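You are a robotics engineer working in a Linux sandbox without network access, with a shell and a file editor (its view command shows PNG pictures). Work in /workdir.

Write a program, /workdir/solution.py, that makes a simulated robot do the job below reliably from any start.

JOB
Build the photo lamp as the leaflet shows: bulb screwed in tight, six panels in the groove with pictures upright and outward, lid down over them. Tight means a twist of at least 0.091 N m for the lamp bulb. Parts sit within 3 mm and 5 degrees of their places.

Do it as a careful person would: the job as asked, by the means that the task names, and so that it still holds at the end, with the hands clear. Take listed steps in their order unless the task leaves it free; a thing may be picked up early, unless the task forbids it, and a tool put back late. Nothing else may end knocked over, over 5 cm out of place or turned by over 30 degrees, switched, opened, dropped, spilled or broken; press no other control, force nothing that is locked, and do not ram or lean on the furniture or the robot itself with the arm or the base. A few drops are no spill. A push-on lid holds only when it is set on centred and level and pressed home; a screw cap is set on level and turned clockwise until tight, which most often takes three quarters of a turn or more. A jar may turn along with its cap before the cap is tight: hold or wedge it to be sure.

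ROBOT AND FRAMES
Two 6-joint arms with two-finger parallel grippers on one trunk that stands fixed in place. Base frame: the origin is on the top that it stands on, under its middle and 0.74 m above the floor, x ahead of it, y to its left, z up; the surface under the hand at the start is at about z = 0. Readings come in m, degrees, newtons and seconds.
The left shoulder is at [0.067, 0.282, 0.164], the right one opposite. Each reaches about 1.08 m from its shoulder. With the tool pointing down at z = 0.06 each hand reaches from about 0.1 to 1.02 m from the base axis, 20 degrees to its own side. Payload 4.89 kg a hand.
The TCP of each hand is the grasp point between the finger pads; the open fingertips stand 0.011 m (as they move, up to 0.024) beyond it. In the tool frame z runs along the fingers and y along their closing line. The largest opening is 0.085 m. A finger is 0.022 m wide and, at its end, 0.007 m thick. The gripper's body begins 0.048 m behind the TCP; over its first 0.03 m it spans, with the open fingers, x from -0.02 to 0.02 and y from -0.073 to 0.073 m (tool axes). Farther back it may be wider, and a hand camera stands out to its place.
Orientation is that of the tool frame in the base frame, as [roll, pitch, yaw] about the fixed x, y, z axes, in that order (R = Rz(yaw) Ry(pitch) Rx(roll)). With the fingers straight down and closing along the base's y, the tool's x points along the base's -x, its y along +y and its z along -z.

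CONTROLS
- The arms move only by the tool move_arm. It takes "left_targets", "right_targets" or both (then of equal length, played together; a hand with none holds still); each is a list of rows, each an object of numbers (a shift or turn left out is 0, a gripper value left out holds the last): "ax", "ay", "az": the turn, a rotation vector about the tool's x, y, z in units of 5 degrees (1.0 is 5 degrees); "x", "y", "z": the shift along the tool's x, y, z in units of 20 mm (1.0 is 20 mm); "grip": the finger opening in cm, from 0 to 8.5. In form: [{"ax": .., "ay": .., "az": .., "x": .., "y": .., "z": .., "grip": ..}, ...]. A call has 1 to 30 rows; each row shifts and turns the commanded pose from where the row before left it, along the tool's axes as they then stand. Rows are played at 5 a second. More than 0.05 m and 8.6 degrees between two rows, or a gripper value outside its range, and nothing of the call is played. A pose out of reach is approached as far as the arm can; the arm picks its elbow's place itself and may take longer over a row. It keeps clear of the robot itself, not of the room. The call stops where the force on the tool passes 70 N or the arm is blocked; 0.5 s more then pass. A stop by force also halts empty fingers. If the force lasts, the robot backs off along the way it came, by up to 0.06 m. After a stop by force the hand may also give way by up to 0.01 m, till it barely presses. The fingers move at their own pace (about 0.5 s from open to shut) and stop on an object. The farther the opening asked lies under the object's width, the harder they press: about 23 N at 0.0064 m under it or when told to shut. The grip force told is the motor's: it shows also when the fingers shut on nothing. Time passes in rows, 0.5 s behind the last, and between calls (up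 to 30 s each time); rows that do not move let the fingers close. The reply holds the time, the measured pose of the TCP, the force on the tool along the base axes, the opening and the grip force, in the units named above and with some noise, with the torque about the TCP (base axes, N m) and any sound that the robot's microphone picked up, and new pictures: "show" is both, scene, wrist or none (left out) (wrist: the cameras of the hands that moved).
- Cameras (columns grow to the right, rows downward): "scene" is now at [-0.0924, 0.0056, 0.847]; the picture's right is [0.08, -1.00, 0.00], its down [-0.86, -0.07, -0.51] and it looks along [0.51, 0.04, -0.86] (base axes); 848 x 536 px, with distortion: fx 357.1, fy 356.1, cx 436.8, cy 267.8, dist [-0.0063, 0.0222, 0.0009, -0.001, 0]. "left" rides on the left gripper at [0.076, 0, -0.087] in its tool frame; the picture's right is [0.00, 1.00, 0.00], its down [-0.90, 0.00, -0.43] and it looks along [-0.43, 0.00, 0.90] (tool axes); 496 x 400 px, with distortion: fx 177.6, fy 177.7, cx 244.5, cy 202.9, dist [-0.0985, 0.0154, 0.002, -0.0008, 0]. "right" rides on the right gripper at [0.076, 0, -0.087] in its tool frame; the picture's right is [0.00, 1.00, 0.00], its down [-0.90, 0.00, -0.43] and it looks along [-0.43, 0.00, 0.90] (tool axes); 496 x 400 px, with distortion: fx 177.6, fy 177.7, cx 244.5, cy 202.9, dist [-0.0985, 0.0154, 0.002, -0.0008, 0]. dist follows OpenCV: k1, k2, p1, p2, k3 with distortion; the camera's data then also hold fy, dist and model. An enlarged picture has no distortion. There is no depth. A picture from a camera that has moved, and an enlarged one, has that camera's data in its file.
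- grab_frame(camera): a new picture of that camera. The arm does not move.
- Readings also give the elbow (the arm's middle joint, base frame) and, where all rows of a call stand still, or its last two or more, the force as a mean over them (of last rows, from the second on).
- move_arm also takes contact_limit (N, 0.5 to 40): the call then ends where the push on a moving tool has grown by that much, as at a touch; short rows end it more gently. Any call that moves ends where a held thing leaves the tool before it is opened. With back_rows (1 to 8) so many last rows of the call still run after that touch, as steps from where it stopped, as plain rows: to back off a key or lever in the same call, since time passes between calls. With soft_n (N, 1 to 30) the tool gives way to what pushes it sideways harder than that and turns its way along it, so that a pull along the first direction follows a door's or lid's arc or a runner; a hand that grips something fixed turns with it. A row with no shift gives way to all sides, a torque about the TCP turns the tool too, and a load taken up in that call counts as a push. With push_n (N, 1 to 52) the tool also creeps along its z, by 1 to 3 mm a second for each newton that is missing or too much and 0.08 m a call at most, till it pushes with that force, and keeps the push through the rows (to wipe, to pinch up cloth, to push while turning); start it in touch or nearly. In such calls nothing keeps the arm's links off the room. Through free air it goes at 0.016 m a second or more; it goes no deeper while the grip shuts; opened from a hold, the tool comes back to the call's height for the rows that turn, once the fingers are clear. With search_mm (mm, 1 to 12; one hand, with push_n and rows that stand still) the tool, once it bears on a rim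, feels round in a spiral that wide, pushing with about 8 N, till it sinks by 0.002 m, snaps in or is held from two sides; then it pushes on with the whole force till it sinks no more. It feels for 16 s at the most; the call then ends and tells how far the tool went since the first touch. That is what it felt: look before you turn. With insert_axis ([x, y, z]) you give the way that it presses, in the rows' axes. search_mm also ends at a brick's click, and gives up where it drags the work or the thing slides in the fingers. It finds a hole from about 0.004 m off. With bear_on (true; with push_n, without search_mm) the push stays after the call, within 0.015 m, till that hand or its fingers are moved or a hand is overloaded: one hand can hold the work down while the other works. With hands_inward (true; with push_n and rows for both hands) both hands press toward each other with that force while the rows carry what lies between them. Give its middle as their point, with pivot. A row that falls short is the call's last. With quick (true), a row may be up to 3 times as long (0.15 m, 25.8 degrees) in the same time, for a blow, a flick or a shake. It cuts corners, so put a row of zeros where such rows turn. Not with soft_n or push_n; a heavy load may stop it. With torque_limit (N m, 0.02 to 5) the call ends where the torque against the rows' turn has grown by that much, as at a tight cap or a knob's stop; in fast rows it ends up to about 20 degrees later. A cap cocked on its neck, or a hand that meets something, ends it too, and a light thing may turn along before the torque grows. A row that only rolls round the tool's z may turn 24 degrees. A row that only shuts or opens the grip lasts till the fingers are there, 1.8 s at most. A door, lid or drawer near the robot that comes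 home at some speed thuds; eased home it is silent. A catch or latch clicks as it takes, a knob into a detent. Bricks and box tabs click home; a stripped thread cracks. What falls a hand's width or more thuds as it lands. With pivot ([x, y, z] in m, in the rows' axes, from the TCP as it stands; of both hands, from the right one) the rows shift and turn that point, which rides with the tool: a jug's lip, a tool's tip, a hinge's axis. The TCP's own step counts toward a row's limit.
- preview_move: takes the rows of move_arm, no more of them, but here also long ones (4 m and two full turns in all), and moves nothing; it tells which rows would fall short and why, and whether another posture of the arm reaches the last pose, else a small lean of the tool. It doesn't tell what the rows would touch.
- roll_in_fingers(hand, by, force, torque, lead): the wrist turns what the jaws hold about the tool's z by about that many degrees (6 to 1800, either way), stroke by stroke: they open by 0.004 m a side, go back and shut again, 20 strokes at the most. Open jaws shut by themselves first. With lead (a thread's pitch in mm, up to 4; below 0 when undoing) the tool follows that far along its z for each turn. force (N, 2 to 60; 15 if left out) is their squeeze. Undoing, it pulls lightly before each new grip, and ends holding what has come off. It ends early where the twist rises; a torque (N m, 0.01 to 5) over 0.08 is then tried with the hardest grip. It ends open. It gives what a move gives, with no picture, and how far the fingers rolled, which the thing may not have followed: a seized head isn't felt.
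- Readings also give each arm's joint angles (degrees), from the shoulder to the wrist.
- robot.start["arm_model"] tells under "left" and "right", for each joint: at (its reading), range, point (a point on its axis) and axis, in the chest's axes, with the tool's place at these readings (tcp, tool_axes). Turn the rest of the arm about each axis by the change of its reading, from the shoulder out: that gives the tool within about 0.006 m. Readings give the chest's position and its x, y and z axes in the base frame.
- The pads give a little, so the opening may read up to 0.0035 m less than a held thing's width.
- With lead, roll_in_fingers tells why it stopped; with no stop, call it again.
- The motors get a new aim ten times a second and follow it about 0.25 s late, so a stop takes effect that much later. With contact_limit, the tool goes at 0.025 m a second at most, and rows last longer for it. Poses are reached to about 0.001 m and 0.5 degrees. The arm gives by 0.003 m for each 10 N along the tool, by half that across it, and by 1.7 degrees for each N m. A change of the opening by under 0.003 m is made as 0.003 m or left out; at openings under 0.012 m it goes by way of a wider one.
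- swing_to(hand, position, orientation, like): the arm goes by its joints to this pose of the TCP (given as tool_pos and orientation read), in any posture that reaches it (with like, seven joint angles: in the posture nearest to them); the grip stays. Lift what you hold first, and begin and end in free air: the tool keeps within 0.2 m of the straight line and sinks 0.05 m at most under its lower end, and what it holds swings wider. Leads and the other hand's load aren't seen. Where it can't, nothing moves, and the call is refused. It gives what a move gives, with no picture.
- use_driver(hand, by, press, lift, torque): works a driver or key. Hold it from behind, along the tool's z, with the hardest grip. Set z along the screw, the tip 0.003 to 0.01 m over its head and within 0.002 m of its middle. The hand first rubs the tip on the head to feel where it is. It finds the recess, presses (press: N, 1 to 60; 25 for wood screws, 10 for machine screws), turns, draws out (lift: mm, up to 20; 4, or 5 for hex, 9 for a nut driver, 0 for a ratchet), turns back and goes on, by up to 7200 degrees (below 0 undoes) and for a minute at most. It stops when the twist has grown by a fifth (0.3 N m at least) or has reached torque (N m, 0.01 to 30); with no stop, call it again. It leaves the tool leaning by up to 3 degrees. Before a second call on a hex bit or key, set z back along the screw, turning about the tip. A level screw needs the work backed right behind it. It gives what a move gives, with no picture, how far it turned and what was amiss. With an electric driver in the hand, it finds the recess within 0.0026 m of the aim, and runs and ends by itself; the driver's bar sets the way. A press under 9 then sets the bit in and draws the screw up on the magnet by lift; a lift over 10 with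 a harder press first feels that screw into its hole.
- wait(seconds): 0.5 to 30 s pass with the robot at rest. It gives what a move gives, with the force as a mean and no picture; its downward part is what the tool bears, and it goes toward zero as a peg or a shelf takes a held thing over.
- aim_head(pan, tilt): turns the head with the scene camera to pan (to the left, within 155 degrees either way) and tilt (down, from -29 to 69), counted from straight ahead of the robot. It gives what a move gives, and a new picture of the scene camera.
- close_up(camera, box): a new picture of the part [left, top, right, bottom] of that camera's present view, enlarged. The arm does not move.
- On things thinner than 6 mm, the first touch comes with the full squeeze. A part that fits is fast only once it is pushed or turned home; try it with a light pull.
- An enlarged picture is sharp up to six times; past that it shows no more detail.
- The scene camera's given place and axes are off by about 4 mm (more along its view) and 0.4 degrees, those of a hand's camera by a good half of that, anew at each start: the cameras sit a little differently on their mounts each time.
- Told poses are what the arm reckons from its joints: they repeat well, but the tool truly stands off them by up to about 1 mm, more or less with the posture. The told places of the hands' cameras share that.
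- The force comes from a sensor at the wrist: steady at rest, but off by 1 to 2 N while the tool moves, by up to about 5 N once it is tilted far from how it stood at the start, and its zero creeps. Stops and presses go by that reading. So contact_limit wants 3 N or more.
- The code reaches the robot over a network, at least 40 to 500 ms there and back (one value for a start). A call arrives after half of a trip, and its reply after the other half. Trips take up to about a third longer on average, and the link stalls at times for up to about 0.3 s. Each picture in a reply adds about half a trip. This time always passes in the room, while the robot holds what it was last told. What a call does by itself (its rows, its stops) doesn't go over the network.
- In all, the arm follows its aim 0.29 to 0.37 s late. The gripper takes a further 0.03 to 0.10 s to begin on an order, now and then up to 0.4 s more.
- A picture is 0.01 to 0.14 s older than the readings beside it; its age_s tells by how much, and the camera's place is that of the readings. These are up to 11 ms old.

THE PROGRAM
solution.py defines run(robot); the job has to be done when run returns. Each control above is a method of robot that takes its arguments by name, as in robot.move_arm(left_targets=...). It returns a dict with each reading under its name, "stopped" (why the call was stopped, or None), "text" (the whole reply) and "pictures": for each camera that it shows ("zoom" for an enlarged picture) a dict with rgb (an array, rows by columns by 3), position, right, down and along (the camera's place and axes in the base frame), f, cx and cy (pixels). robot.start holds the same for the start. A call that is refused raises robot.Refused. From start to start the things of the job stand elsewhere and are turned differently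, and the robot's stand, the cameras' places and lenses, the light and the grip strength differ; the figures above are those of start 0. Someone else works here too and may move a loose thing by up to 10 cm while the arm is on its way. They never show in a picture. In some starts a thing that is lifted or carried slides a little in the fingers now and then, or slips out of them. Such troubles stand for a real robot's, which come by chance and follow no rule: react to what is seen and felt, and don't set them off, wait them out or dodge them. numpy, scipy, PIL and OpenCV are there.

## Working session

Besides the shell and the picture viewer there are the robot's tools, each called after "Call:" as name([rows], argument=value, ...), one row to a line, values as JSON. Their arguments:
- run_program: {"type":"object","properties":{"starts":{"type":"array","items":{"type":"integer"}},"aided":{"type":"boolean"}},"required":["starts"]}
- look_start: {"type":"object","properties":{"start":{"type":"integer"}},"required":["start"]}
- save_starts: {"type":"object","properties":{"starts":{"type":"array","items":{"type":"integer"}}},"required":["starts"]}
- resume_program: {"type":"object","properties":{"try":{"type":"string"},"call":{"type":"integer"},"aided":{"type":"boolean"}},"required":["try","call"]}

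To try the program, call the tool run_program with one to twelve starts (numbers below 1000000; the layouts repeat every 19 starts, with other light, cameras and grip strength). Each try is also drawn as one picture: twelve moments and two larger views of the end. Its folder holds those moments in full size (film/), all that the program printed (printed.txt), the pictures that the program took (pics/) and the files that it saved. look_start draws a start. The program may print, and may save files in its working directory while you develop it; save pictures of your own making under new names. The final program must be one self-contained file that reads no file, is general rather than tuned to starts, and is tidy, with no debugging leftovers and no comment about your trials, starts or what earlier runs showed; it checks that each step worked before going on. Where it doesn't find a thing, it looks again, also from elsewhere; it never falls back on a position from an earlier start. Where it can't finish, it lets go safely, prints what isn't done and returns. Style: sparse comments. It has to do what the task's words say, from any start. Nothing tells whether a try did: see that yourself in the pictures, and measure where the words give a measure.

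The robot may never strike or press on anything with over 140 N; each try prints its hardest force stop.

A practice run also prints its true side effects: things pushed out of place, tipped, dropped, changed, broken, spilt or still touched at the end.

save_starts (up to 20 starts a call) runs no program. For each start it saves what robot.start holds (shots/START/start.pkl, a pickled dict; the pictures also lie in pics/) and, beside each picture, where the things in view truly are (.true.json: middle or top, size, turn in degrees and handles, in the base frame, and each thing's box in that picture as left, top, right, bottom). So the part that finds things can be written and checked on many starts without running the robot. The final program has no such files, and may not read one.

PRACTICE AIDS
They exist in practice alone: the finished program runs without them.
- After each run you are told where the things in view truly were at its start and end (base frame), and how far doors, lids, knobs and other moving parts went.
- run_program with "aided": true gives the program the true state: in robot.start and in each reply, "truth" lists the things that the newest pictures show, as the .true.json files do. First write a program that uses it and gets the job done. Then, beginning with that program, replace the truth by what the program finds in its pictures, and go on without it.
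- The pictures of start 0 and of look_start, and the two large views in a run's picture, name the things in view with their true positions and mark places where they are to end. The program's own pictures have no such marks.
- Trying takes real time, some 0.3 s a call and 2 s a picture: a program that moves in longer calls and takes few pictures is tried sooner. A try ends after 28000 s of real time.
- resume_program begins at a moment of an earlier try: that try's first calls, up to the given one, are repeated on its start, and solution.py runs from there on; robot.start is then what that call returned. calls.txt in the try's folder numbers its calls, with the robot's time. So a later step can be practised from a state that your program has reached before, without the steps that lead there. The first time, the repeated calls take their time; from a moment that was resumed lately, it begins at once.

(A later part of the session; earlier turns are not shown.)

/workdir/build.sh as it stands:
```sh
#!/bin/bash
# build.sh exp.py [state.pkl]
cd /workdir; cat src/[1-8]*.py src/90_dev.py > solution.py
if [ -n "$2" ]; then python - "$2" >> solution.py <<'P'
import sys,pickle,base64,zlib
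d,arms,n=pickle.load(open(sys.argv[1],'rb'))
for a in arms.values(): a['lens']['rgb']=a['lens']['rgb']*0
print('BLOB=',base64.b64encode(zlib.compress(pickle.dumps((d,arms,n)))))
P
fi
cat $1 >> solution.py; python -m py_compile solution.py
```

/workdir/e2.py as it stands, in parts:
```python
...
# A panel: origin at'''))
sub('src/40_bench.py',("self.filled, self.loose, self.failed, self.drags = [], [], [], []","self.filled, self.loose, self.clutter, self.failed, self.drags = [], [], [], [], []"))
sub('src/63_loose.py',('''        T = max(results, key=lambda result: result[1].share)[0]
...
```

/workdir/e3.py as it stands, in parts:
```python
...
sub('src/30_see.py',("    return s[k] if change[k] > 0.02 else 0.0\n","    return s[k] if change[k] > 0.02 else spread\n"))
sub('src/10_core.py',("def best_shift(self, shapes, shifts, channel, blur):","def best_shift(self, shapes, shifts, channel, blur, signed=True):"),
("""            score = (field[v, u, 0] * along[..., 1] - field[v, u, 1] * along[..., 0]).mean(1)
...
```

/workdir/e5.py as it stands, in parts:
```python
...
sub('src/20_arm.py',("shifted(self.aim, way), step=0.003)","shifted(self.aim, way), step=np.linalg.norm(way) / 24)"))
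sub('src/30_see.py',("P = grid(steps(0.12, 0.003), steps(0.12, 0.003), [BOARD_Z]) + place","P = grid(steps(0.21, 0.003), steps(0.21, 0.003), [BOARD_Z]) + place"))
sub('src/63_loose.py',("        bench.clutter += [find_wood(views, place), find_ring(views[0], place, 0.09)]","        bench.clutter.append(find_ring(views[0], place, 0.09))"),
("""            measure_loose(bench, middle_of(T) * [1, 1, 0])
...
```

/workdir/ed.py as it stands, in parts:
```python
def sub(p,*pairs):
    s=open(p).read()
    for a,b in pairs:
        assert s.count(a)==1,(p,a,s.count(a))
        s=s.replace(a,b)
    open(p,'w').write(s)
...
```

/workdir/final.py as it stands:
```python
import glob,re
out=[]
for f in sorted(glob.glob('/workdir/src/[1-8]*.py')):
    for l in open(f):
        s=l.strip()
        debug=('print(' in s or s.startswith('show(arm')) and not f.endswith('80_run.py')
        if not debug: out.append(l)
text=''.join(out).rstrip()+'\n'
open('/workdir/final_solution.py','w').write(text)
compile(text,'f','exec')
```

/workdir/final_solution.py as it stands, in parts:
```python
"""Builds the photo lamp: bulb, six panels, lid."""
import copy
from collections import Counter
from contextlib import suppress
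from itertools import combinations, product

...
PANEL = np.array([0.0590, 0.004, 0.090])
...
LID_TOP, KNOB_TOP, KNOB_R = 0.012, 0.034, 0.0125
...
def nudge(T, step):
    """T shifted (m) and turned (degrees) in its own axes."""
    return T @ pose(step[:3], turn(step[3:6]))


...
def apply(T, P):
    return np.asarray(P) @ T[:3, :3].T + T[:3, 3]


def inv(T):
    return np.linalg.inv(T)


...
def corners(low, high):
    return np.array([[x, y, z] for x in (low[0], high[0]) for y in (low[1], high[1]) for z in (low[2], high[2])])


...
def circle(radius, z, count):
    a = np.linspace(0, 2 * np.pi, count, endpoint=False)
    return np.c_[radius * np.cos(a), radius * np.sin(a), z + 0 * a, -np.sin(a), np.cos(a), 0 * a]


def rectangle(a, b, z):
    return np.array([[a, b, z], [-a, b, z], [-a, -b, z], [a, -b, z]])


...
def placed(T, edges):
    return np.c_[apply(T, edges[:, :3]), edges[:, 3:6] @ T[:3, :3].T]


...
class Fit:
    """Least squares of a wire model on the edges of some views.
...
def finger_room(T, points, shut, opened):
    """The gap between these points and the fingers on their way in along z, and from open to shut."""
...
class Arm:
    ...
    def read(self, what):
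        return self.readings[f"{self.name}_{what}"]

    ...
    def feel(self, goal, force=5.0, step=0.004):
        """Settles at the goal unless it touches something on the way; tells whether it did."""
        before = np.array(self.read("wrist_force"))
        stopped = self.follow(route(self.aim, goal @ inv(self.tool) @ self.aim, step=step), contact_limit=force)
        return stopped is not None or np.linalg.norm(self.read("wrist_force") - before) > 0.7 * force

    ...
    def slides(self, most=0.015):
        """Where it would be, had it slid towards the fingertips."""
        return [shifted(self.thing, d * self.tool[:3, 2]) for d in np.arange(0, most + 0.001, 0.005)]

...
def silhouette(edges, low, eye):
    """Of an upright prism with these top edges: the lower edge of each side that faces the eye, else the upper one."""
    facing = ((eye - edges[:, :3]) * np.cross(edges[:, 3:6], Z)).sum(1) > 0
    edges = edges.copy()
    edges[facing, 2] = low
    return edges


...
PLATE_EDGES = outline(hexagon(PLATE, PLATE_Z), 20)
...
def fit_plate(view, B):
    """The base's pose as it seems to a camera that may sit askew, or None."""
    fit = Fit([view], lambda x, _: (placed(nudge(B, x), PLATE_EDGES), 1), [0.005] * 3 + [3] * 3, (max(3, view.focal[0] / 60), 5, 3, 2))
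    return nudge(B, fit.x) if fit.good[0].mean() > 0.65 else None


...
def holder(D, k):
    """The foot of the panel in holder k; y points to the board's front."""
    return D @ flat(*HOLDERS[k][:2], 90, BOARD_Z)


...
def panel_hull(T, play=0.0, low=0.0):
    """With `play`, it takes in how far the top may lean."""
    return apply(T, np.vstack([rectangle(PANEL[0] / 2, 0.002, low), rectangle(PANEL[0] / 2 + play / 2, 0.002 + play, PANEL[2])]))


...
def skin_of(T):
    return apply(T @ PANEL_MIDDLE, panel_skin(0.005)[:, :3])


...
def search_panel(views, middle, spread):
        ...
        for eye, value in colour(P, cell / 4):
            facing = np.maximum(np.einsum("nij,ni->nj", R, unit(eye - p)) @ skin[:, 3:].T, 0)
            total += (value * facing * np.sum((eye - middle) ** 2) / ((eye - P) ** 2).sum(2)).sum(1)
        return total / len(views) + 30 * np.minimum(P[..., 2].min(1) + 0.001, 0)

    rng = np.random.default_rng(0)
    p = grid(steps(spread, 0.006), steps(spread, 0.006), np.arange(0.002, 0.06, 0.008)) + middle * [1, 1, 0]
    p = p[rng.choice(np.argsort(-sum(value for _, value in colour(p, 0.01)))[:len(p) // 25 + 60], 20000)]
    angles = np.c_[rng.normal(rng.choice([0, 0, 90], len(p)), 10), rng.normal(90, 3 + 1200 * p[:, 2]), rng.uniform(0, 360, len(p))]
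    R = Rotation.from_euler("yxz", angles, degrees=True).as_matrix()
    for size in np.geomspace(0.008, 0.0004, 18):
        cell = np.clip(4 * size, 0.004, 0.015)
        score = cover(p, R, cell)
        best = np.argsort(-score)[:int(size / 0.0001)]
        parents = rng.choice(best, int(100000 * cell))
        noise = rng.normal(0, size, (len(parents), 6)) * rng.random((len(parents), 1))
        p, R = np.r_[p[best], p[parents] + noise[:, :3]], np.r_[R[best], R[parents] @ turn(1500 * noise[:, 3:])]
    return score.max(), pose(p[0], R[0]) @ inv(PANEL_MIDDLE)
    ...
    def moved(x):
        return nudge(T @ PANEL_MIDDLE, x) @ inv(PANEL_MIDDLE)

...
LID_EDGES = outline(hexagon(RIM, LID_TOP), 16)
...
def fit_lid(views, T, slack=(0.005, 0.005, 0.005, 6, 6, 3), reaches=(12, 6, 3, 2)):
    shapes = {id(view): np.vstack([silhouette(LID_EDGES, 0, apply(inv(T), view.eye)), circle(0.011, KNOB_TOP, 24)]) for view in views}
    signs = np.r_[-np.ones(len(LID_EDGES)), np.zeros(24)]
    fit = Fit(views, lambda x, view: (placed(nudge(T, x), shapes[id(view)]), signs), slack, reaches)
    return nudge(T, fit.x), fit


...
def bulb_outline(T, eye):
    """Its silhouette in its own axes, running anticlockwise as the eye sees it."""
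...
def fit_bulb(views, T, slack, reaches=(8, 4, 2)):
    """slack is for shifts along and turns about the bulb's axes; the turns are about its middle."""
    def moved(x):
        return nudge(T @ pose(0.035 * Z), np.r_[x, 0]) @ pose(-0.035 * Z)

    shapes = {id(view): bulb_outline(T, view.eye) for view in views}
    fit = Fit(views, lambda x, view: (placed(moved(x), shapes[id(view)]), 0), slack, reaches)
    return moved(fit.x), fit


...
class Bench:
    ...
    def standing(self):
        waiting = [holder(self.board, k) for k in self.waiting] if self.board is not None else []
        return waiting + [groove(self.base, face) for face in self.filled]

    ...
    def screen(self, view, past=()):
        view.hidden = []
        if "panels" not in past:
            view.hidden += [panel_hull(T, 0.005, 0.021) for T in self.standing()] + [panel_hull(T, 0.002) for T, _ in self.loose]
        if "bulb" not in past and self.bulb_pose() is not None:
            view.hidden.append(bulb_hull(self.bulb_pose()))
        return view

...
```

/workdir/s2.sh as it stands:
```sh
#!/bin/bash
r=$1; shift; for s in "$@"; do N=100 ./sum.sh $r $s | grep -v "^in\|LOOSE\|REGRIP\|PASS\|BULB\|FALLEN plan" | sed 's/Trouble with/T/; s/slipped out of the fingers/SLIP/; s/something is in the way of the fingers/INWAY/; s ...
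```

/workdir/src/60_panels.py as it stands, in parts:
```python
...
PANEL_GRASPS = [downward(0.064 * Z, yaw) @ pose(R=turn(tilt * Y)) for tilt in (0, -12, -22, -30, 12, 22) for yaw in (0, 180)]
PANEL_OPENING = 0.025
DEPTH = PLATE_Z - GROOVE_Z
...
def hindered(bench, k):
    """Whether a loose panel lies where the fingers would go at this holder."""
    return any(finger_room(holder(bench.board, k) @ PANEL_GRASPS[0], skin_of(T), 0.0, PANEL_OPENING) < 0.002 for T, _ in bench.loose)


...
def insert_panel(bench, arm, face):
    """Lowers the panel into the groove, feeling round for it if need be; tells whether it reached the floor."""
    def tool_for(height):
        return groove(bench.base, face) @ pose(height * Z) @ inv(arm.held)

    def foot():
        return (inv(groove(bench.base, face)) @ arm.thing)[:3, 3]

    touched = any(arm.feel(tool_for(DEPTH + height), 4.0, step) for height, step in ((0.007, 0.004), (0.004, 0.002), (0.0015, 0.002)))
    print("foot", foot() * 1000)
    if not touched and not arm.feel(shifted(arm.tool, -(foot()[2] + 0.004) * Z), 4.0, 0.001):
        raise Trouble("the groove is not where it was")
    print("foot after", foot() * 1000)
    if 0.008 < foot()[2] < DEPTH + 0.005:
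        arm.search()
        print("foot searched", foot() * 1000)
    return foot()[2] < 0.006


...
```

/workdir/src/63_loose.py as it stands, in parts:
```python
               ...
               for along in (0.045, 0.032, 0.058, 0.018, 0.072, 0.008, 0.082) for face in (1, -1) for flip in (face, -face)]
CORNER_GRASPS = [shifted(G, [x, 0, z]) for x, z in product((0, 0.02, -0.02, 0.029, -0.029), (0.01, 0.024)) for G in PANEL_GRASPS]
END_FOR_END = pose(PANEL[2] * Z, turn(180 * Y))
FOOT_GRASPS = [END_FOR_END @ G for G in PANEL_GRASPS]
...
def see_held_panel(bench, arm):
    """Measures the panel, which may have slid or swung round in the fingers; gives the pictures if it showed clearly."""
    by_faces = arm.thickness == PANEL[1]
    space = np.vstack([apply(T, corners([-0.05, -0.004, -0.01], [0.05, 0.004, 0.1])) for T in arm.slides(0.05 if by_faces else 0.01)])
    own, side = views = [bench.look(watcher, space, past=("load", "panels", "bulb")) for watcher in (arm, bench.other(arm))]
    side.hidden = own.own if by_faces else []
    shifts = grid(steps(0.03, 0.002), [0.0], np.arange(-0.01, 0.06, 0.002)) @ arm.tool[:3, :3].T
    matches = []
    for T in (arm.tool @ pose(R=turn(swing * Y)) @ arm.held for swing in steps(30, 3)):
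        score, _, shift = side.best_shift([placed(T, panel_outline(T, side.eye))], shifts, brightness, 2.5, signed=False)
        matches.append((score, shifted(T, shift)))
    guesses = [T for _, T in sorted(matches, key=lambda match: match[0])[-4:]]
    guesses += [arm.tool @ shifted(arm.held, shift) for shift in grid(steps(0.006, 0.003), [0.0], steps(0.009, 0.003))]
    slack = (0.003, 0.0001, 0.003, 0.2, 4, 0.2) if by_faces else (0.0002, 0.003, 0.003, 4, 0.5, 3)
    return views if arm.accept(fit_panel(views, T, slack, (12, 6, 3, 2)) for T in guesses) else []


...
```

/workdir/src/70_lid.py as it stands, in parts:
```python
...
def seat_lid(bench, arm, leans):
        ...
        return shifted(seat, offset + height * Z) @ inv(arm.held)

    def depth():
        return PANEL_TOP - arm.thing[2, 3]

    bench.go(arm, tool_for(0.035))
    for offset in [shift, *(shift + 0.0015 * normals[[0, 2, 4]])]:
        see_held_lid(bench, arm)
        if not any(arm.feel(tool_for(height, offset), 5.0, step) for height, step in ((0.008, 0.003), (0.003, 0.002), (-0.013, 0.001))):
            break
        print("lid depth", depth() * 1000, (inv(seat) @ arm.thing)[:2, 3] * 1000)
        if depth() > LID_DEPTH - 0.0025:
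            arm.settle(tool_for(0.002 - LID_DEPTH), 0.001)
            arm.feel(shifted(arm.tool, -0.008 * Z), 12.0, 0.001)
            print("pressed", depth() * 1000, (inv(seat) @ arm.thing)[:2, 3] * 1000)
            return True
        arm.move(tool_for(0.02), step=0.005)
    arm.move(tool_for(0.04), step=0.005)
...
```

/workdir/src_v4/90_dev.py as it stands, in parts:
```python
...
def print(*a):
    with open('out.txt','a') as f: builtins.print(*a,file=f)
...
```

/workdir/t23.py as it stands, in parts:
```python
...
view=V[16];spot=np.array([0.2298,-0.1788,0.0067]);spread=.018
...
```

View /workdir/m1.png

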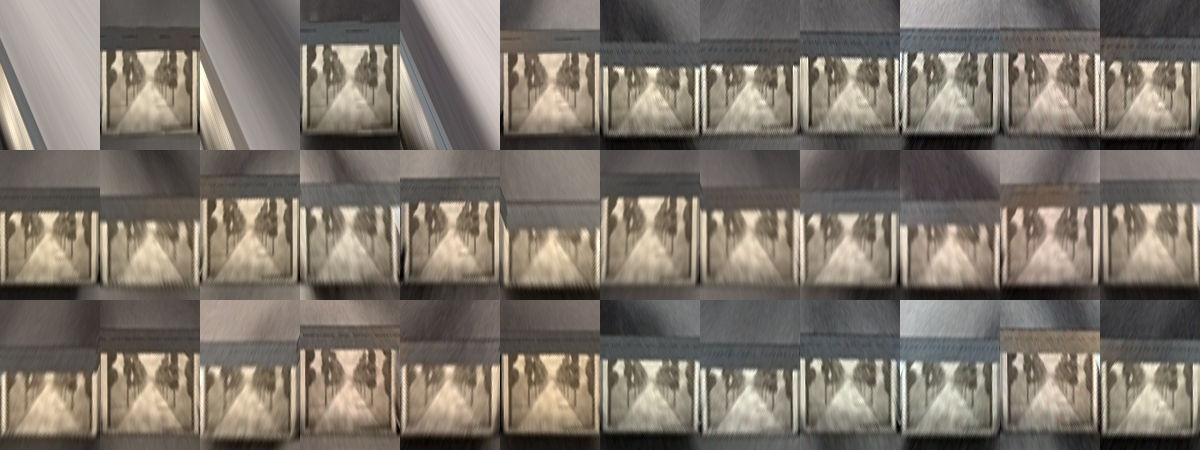

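```bash
cd /workdir && grep -c "^PASS [lr]" runs/043_start97/out.txt runs/043_start107/out.txt; python - <<'P'
from ed import *
sub('src/10_core.py',('''"""Builds the photo lamp: bulb, six panels, lid."""
''','''"""Builds the photo lamp: bulb, six panels, lid.

The hand cameras find the parts by fitting wire models to edges, and each last approach is made by touch.
A step that does not work raises Trouble; the hands then draw back, look again and take it up anew."""
'''))
sub('src/30_see.py',
('''    fit = Fit([view], lambda x, _: (placed(nudge(B, x), PLATE_EDGES), 1), [0.005] * 3 + [3] * 3, (max(3, view.focal[0] / 60), 5, 3, 2))
''','''    reaches = (max(3, view.focal[0] / 60), 5, 3, 2)
    fit = Fit([view], lambda x, _: (placed(nudge(B, x), PLATE_EDGES), 1), [0.005] * 3 + [3] * 3, reaches)
'''),
('''    return apply(T, np.vstack([rectangle(PANEL[0] / 2, 0.002, low), rectangle(PANEL[0] / 2 + play / 2, 0.002 + play, PANEL[2])]))
''','''    top = rectangle(PANEL[0] / 2 + play / 2, 0.002 + play, PANEL[2])
    return apply(T, np.vstack([rectangle(PANEL[0] / 2, 0.002, low), top]))
'''),
('''rng.normal(90, 3 + 1200 * p[:, 2]), rng.uniform(0, 360, len(p))]''','''rng.normal(90, 3 + 1200 * p[:, 2]),
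                   rng.uniform(0, 360, len(p))]'''),
('''    shapes = {id(view): np.vstack([silhouette(LID_EDGES, 0, apply(inv(T), view.eye)), circle(0.011, KNOB_TOP, 24)]) for view in views}
    signs = np.r_[-np.ones(len(LID_EDGES)), np.zeros(24)]
    fit = Fit(views, lambda x, view: (placed(nudge(T, x), shapes[id(view)]), signs), slack, reaches)
''','''    knob = circle(0.011, KNOB_TOP, 24)
    shapes = {view: np.vstack([silhouette(LID_EDGES, 0, apply(inv(T), view.eye)), knob]) for view in views}
    signs = np.r_[-np.ones(len(LID_EDGES)), np.zeros(len(knob))]
    fit = Fit(views, lambda x, view: (placed(nudge(T, x), shapes[view]), signs), slack, reaches)
'''),
('''    shapes = {id(view): bulb_outline(T, view.eye) for view in views}
    fit = Fit(views, lambda x, view: (placed(moved(x), shapes[id(view)]), 0), slack, reaches)
''','''    shapes = {view: bulb_outline(T, view.eye) for view in views}
    fit = Fit(views, lambda x, view: (placed(moved(x), shapes[view]), 0), slack, reaches)
'''))
sub('src/40_bench.py',('''            view.hidden += [panel_hull(T, 0.005, 0.021) for T in self.standing()] + [panel_hull(T, 0.002) for T, _ in self.loose]
''','''            view.hidden += [panel_hull(T, 0.005, 0.021) for T in self.standing()]
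            view.hidden += [panel_hull(T, 0.002) for T, _ in self.loose]
'''))
sub('src/60_panels.py',('''    return any(finger_room(holder(bench.board, k) @ PANEL_GRASPS[0], skin_of(T), 0.0, PANEL_OPENING) < 0.002 for T, _ in bench.loose)
''','''    grasp = holder(bench.board, k) @ PANEL_GRASPS[0]
    return any(finger_room(grasp, skin_of(T), 0.0, PANEL_OPENING) < 0.002 for T, _ in bench.loose)
'''),('''    touched = any(arm.feel(tool_for(DEPTH + height), 4.0, step) for height, step in ((0.007, 0.004), (0.004, 0.002), (0.0015, 0.002)))
''','''    stages = (0.007, 0.004), (0.004, 0.002), (0.0015, 0.002)
    touched = any(arm.feel(tool_for(DEPTH + height), 4.0, step) for height, step in stages)
'''))
sub('src/63_loose.py',('''(0.01, 0.024)) for G in PANEL_GRASPS]''','''(0.01, 0.024))
                 for G in PANEL_GRASPS]'''),
('''    space = np.vstack([apply(T, corners([-0.05, -0.004, -0.01], [0.05, 0.004, 0.1])) for T in arm.slides(0.05 if by_faces else 0.01)])
''','''    box = corners([-0.05, -0.004, -0.01], [0.05, 0.004, 0.1])
    space = np.vstack([apply(T, box) for T in arm.slides(0.05 if by_faces else 0.01)])
'''))
sub('src/70_lid.py',('''        if not any(arm.feel(tool_for(height, offset), 5.0, step) for height, step in ((0.008, 0.003), (0.003, 0.002), (-0.013, 0.001))):
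''','''        stages = (0.008, 0.003), (0.003, 0.002), (-0.013, 0.001)
        if not any(arm.feel(tool_for(height, offset), 5.0, step) for height, step in stages):
'''))
P
python final.py; awk 'length>128' final_solution.py; grep -n "print\|^ *#" final_solution.py | cut -c1-140; python - <<'P'
import re
s=open('/workdir/final_solution.py').read()
print(len(re.findall(r'\n{4,}',s)), [m.group(1) for m in re.finditer(r'[^\n]\n\n?((?:def|class) \w+)',s)])
P
```

```text
runs/043_start97/out.txt:0
runs/043_start107/out.txt:0
17:# Sizes of the parts, in metres. Hexagons are given by their apothem.
39:# ---------------------------------------------------------------- geometry
169:# ---------------------------------------------------------------- pictures
331:# ---------------------------------------------------------------- arms
631:# ---------------------------------------------------------------- finding the parts
694:# The base: origin on the bench, x towards a corner.
782:# The panel board: origin on the bench, x across the panels.
820:# A panel: origin at the middle of its foot, z up, y through the picture.
983:# The lid: origin at the middle of its lower edge, x towards a corner.
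1005:# The bulb: origin at the tip of its thread, z towards the dome.
1112:# The leaflet: origin at the middle of its foot, x to its back.
1123:# ---------------------------------------------------------------- the bench
1388:# ---------------------------------------------------------------- the bulb
1395:# Tool poses in the bulb's axes, the upright ones first. For a lying bulb x points down.
1607:# ---------------------------------------------------------------- the panels
1609:# Tool poses in a panel's axes, the upright ones first.
1755:# ---------------------------------------------------------------- panels that have come loose
2021:# ---------------------------------------------------------------- panels that lean
2075:# ---------------------------------------------------------------- the lid
2077:# Tool poses in the lid's axes, the upright ones first.
2224:# ---------------------------------------------------------------- the job
2264:            print(f"Trouble with {name}: {trouble}")
2269:                print(f"Not done: {name}, and all that follows it in the leaflet.")
2277:        print("The lamp is built.")
0 ['def unit', 'def brightness', 'def bulb_hull', 'def leaflet_points', 'def pinch', 'def side_grasp', 'def see_leans', 'def get_ready']
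```

```bash
cd /workdir && ./build.sh drop.py
```

```text
(no output)
```

Call:
run_program(starts=[109,110,111,112,113,114,115,116])

```text
start 109: the program ran to its end; ended at 965 s after 523 calls; force stops 0; side effects: none; picture: runs/044_start109/film.png
truly, at the start (base frame, m): photo lamp base middle [0.255, -0.124, 0.02], turned 167.0 degrees; photo panel middle [0.174, 0.128, 0.054], turned -91.0 degrees; photo panel middle [0.226, 0.127, 0.054], turned -91.0 degrees; photo panel middle [0.284, 0.127, 0.054], turned -91.0 degrees; photo panel middle [0.173, 0.028, 0.054], turned -91.0 degrees; photo panel middle [0.226, 0.027, 0.054], turned -91.0 degrees; photo panel middle [0.283, 0.027, 0.054], turned -91.0 degrees; photo lamp lid middle [0.246, -0.471, 0.026], turned -22.0 degrees; lamp bulb middle [0.271, -0.266, 0.022], turned 129.0 degrees; photo lamp leaflet middle [0.521, -0.165, 0.133], turned -97.0 degrees; lid board middle [0.222, -0.367, 0.012], turned -80.0 degrees; folded cleaning cloth middle [0.89, 0.26, 0.13], turned 180.0 degrees; panel board middle [0.226, 0.077, 0.012], turned -91.0 degrees
truly, at the end (base frame, m): photo lamp base middle [0.254, -0.121, 0.02], turned 166.0 degrees; photo panel middle [0.24, -0.175, 0.057], turned -14.0 degrees; photo panel middle [0.295, -0.16, 0.057], turned 46.0 degrees; photo panel middle [0.308, -0.105, 0.057], turned 106.0 degrees; photo panel middle [0.201, -0.137, 0.057], turned -74.0 degrees; photo panel middle [0.214, -0.082, 0.057], turned -134.0 degrees; photo panel middle [0.268, -0.067, 0.057], turned 166.0 degrees; photo lamp lid middle [0.254, -0.121, 0.111], turned 46.0 degrees; photo lamp leaflet middle [0.521, -0.165, 0.133], turned -97.0 degrees

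start 110: the program ran to its end; ended at 988 s after 517 calls; force stops 0; side effects: none; picture: runs/044_start110/film.png
truly, at the start (base frame, m): photo lamp base middle [0.274, -0.098, 0.02], turned -81.0 degrees; photo panel middle [0.233, 0.167, 0.054], turned -81.0 degrees; photo panel middle [0.285, 0.176, 0.054], turned -81.0 degrees; photo panel middle [0.342, 0.185, 0.054], turned -81.0 degrees; photo panel middle [0.249, 0.068, 0.054], turned -81.0 degrees; photo panel middle [0.301, 0.077, 0.054], turned -81.0 degrees; photo panel middle [0.358, 0.086, 0.054], turned -81.0 degrees; photo lamp lid middle [0.308, -0.405, 0.026], turned 175.0 degrees; lamp bulb middle [0.309, -0.262, 0.022], turned -117.0 degrees; photo lamp leaflet middle [0.576, -0.033, 0.133], turned -77.0 degrees; panel board middle [0.293, 0.126, 0.012], turned -81.0 degrees; lid board middle [0.283, -0.336, 0.012], turned -91.0 degrees; folded cleaning cloth middle [0.94, 0.31, 0.13], turned 180.0 degrees
truly, at the end (base frame, m): photo lamp base middle [0.273, -0.103, 0.02], turned -81.0 degrees; photo panel middle [0.329, -0.095, 0.057], turned 99.0 degrees; photo panel middle [0.293, -0.051, 0.057], turned 159.0 degrees; photo panel middle [0.237, -0.06, 0.057], turned -141.0 degrees; photo panel middle [0.308, -0.147, 0.057], turned 39.0 degrees; photo panel middle [0.253, -0.156, 0.057], turned -21.0 degrees; photo panel middle [0.217, -0.112, 0.057], turned -81.0 degrees; photo lamp lid middle [0.273, -0.104, 0.111], turned -141.0 degrees; photo lamp leaflet middle [0.576, -0.033, 0.133], turned -77.0 degrees

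start 111: the program ran to its end; ended at 928 s after 514 calls; force stops 0; side effects: none; picture: runs/044_start111/film.png
truly, at the start (base frame, m): photo lamp base middle [0.258, 0.019, 0.02], turned 165.0 degrees; photo panel middle [0.188, 0.286, 0.054], turned -94.0 degrees; photo panel middle [0.241, 0.282, 0.054], turned -94.0 degrees; photo panel middle [0.298, 0.278, 0.054], turned -94.0 degrees; photo panel middle [0.181, 0.186, 0.054], turned -94.0 degrees; photo panel middle [0.233, 0.182, 0.054], turned -94.0 degrees; photo panel middle [0.29, 0.178, 0.054], turned -94.0 degrees; photo lamp lid middle [0.285, -0.257, 0.026], turned 98.0 degrees; lamp bulb middle [0.262, -0.123, 0.022], turned -91.0 degrees; photo lamp leaflet middle [0.514, 0.02, 0.133], turned -85.0 degrees; panel board middle [0.237, 0.232, 0.012], turned -94.0 degrees
truly, at the end (base frame, m): photo lamp base middle [0.257, 0.02, 0.02], turned 165.0 degrees; photo panel middle [0.272, 0.074, 0.057], turned 165.0 degrees; photo panel middle [0.203, 0.005, 0.057], turned -75.0 degrees; photo panel middle [0.218, 0.059, 0.057], turned -135.0 degrees; photo panel middle [0.242, -0.035, 0.057], turned -15.0 degrees; photo panel middle [0.296, -0.021, 0.057], turned 45.0 degrees; photo panel middle [0.311, 0.034, 0.057], turned 105.0 degrees; photo lamp lid middle [0.257, 0.02, 0.111], turned 105.0 degrees; lamp bulb middle [0.257, 0.02, 0.06], turned 139.0 degrees; photo lamp leaflet middle [0.514, 0.02, 0.133], turned -85.0 degrees

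start 112: the program ran to its end; ended at 1348 s after 707 calls; force stops 0; side effects: none; picture: runs/044_start112/film.png
truly, at the start (base frame, m): photo lamp base middle [0.285, -0.041, 0.02], turned 108.0 degrees; photo panel middle [0.188, 0.218, 0.054], turned -88.0 degrees; photo panel middle [0.24, 0.22, 0.054], turned -88.0 degrees; photo panel middle [0.298, 0.222, 0.054], turned -88.0 degrees; photo panel middle [0.191, 0.118, 0.054], turned -88.0 degrees; photo panel middle [0.244, 0.12, 0.054], turned -88.0 degrees; photo panel middle [0.301, 0.122, 0.054], turned -88.0 degrees; photo lamp lid middle [0.22, -0.346, 0.026], turned -23.0 degrees; lamp bulb middle [0.296, -0.221, 0.022], turned -82.0 degrees; photo lamp leaflet middle [0.507, -0.108, 0.133], turned -85.0 degrees; folded cleaning cloth middle [0.89, 0.36, 0.13], turned 180.0 degrees; lid board middle [0.258, -0.267, 0.012], turned -89.0 degrees
truly, at the end (base frame, m): photo lamp base middle [0.284, -0.041, 0.02], turned 108.0 degrees; photo panel middle [0.231, -0.058, 0.057], turned -72.0 degrees; photo panel middle [0.273, -0.095, 0.057], turned -12.0 degrees; photo panel middle [0.297, 0.014, 0.057], turned 168.0 degrees; photo panel middle [0.243, -0.003, 0.057], turned -132.0 degrees; photo panel middle [0.338, -0.024, 0.057], turned 108.0 degrees; photo panel middle [0.326, -0.078, 0.057], turned 48.0 degrees; photo lamp lid middle [0.284, -0.041, 0.111], turned -12.0 degrees; lamp bulb middle [0.284, -0.041, 0.06], turned 126.0 degrees; photo lamp leaflet middle [0.516, -0.11, 0.133], turned -87.0 degrees

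start 113: the program ran to its end; ended at 1186 s after 611 calls; force stops 0; side effects: none; picture: runs/044_start113/film.png
truly, at the start (base frame, m): photo lamp base middle [0.327, -0.053, 0.02], turned -177.0 degrees; photo panel middle [0.228, 0.22, 0.054], turned -81.0 degrees; photo panel middle [0.28, 0.229, 0.054], turned -81.0 degrees; photo panel middle [0.337, 0.238, 0.054], turned -81.0 degrees; photo panel middle [0.244, 0.122, 0.054], turned -81.0 degrees; photo panel middle [0.296, 0.13, 0.054], turned -81.0 degrees; photo panel middle [0.353, 0.139, 0.054], turned -81.0 degrees; photo lamp lid middle [0.229, -0.353, 0.025], turned -112.0 degrees; lamp bulb middle [0.325, -0.185, 0.022], turned 174.0 degrees; photo lamp leaflet middle [0.545, -0.046, 0.133], turned -87.0 degrees; panel board middle [0.288, 0.179, 0.012], turned -81.0 degrees; lid board middle [0.284, -0.277, 0.012], turned -85.0 degrees; folded cleaning cloth middle [0.94, 0.36, 0.13], turned 180.0 degrees
truly, at the end (base frame, m): photo lamp base middle [0.325, -0.051, 0.02], turned -175.0 degrees; photo panel middle [0.33, -0.107, 0.057], turned 5.0 degrees; photo panel middle [0.375, -0.075, 0.057], turned 65.0 degrees; photo panel middle [0.274, -0.028, 0.057], turned -115.0 degrees; photo panel middle [0.279, -0.083, 0.057], turned -55.0 degrees; photo panel middle [0.32, 0.005, 0.057], turned -175.0 degrees; photo panel middle [0.371, -0.019, 0.057], turned 125.0 degrees; photo lamp lid middle [0.325, -0.05, 0.111], turned -115.0 degrees; lamp bulb middle [0.325, -0.051, 0.06], turned 132.0 degrees; photo lamp leaflet middle [0.545, -0.046, 0.133], turned -87.0 degrees

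start 114: the program ran to its end; ended at 906 s after 458 calls; force stops 0; side effects: none; picture: runs/044_start114/film.png
truly, at the start (base frame, m): photo lamp base middle [0.227, 0.008, 0.02], turned -19.0 degrees; photo panel middle [0.142, 0.278, 0.054], turned -92.0 degrees; photo panel middle [0.195, 0.276, 0.054], turned -92.0 degrees; photo panel middle [0.252, 0.274, 0.054], turned -92.0 degrees; photo panel middle [0.138, 0.178, 0.054], turned -92.0 degrees; photo panel middle [0.19, 0.176, 0.054], turned -92.0 degrees; photo panel middle [0.248, 0.174, 0.054], turned -92.0 degrees; photo lamp lid middle [0.153, -0.249, 0.026], turned -4.0 degrees; lamp bulb middle [0.142, -0.13, 0.043], turned -89.0 degrees; photo lamp leaflet middle [0.489, -0.005, 0.133], turned -83.0 degrees; panel board middle [0.193, 0.226, 0.012], turned -92.0 degrees
truly, at the end (base frame, m): photo lamp base middle [0.226, 0.009, 0.02], turned -21.0 degrees; photo panel middle [0.206, -0.044, 0.057], turned -21.0 degrees; photo panel middle [0.171, 0.0, 0.057], turned -81.0 degrees; photo panel middle [0.19, 0.052, 0.057], turned -141.0 degrees; photo panel middle [0.246, 0.061, 0.057], turned 159.0 degrees; photo panel middle [0.281, 0.018, 0.057], turned 99.0 degrees; photo panel middle [0.261, -0.035, 0.057], turned 39.0 degrees; photo lamp lid middle [0.226, 0.009, 0.111], turned -21.0 degrees; lamp bulb middle [0.226, 0.009, 0.06], turned 138.0 degrees

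start 115: the program ran to its end; ended at 1572 s after 748 calls; force stops 0; side effects: none; picture: runs/044_start115/film.png
truly, at the start (base frame, m): photo lamp base middle [0.271, -0.186, 0.02], turned 146.0 degrees; photo panel middle [0.189, 0.077, 0.054], turned -92.0 degrees; photo panel middle [0.242, 0.075, 0.054], turned -92.0 degrees; photo panel middle [0.299, 0.073, 0.054], turned -92.0 degrees; photo panel middle [0.186, -0.023, 0.054], turned -92.0 degrees; photo panel middle [0.238, -0.025, 0.054], turned -92.0 degrees; photo panel middle [0.295, -0.027, 0.054], turned -92.0 degrees; photo lamp lid middle [0.229, -0.521, 0.026], turned -73.0 degrees; lamp bulb middle [0.18, -0.326, 0.043], turned -92.0 degrees; photo lamp leaflet middle [0.495, -0.088, 0.133], turned -92.0 degrees; lid board middle [0.222, -0.423, 0.012], turned -92.0 degrees; panel board middle [0.24, 0.025, 0.012], turned -92.0 degrees
truly, at the end (base frame, m): photo lamp base middle [0.271, -0.185, 0.02], turned 148.0 degrees; photo panel middle [0.242, -0.233, 0.057], turned -32.0 degrees; photo panel middle [0.357, -0.236, 0.015], turned 159.0 degrees; photo panel middle [0.244, -0.136, 0.057], turned -152.0 degrees; photo panel middle [0.217, -0.184, 0.057], turned -92.0 degrees; photo panel middle [0.297, -0.234, 0.057], turned 28.0 degrees; photo panel middle [0.326, -0.187, 0.057], turned 88.0 degrees; photo lamp lid middle [0.229, -0.521, 0.026], turned -73.0 degrees; lamp bulb middle [0.271, -0.185, 0.06], turned 64.0 degrees; photo lamp leaflet middle [0.495, -0.088, 0.133], turned -92.0 degrees

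start 116: the program ran to its end; ended at 1727 s after 877 calls; force stops 0; side effects: none; picture: runs/044_start116/film.png
truly, at the start (base frame, m): photo lamp base middle [0.29, -0.136, 0.02], turned 83.0 degrees; photo panel middle [0.174, 0.134, 0.054], turned -88.0 degrees; photo panel middle [0.226, 0.136, 0.054], turned -88.0 degrees; photo panel middle [0.283, 0.139, 0.054], turned -88.0 degrees; photo panel middle [0.178, 0.034, 0.054], turned -88.0 degrees; photo panel middle [0.23, 0.037, 0.054], turned -88.0 degrees; photo panel middle [0.288, 0.039, 0.054], turned -88.0 degrees; photo lamp lid middle [0.232, -0.482, 0.026], turned 81.0 degrees; folded cleaning cloth middle [0.89, 0.26, 0.13], turned 180.0 degrees; photo lamp leaflet middle [0.526, -0.219, 0.133], turned -93.0 degrees
truly, at the end (base frame, m): photo lamp base middle [0.289, -0.136, 0.02], turned 83.0 degrees; photo panel middle [0.234, -0.129, 0.057], turned -97.0 degrees; photo panel middle [0.256, -0.181, 0.057], turned -37.0 degrees; photo panel middle [0.324, -0.092, 0.057], turned 143.0 degrees; photo panel middle [0.267, -0.085, 0.057], turned -157.0 degrees; photo panel middle [0.345, -0.143, 0.057], turned 83.0 degrees; photo panel middle [0.312, -0.188, 0.057], turned 23.0 degrees; photo lamp lid middle [0.29, -0.137, 0.111], turned 83.0 degrees; lamp bulb middle [0.289, -0.136, 0.06], turned 31.0 degrees; photo lamp leaflet middle [0.526, -0.219, 0.133], turned -93.0 degrees
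```

```bash
cd /workdir && python final.py && cp final_solution.py solution.py && wc -l solution.py && ./s2.sh 44 115 112 116 2>&1 | cut -c1-260 | head -80
```

```text
2277 solution.py
== runs/044_start115
#190 FALLEN ('panel', 2) [ 0.288 -0.204 0.196]
#194 T panel 3 of 6: the panel SLIP
#265 DRAG right [ 0.022 -0.039 0. ] 30 330
#291 DRAG left [ 0.042 -0.015 0. ] 0 150
#296 T panel 3 of 6: the loose panel is not where it was
#320 PLAN right 0.059 True 0.001
#333 T panel 3 of 6: the panel SLIP
#476 T panel 6 of 6: can't get at the loose panel
#501 T panel 6 of 6: can't get at the loose panel
#526 T panel 6 of 6: can't get at the loose panel
#549 T panel 6 of 6: can't get at the loose panel
#573 T panel 6 of 6: can't get at the loose panel
#598 T panel 6 of 6: can't get at the loose panel
#621 T panel 6 of 6: can't get at the loose panel
#644 T panel 6 of 6: can't get at the loose panel
#669 T panel 6 of 6: can't get at the loose panel
#693 T panel 6 of 6: can't get at the loose panel
#716 T panel 6 of 6: can't get at the loose panel
#741 T panel 6 of 6: can't get at the loose panel
#741 Not done: panel 6 of 6, and all that follows it in the leaflet.
== runs/044_start112
#195 FALLEN ('panel', 3) [0.290 0.021 0.195 ]
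#199 T panel 4 of 6: the panel SLIP
#343 DRAG left [0.042 0.015 0. ] 0 0
#386 DRAG left [-0.045 0. 0. ] 0 0
#428 DRAG left [-0.045 0. 0. ] 0 0
#460 T panel 6 of 6: can't get at the loose panel
#484 DRAG left [-0.042 -0.015 0. ] 0 30
#508 DRAG left [-0.042 -0.015 0. ] 0 300
#532 PLAN right 0.059 True 0.001
#684 FALLEN ('lid', 0) [ 0.285 -0.038 0.142]
#704 LID CHECK [-0.019 0.091 0.604] 0.686
#707 The lamp is built.
== runs/044_start116
#170 FALLEN ('panel', 1) [0.216 0.007 0.195]
#174 T panel 2 of 6: the panel SLIP
#197 PLAN left 0.059 False 0.001
#243 T panel 2 of 6: INWAY at the panel
#287 T panel 2 of 6: INWAY at the panel
#331 T panel 2 of 6: INWAY at the panel
#375 T panel 2 of 6: INWAY at the panel
#426 T panel 2 of 6: INWAY at the panel
#548 T panel 4 of 6: the fingers missed the panel
#604 T panel 6 of 6: the fingers missed the panel
#628 DRAG left [-0.022 -0.039 0. ] 0 0
#652 PLAN right 0.059 False 0.001
#802 FALLEN ('lid', 0) [ 0.236 -0.480 0.300]
#806 T the lid: the lid SLIP
#874 LID CHECK [ 0.540 -0.297 1.093] 0.755
#877 The lamp is built.
```

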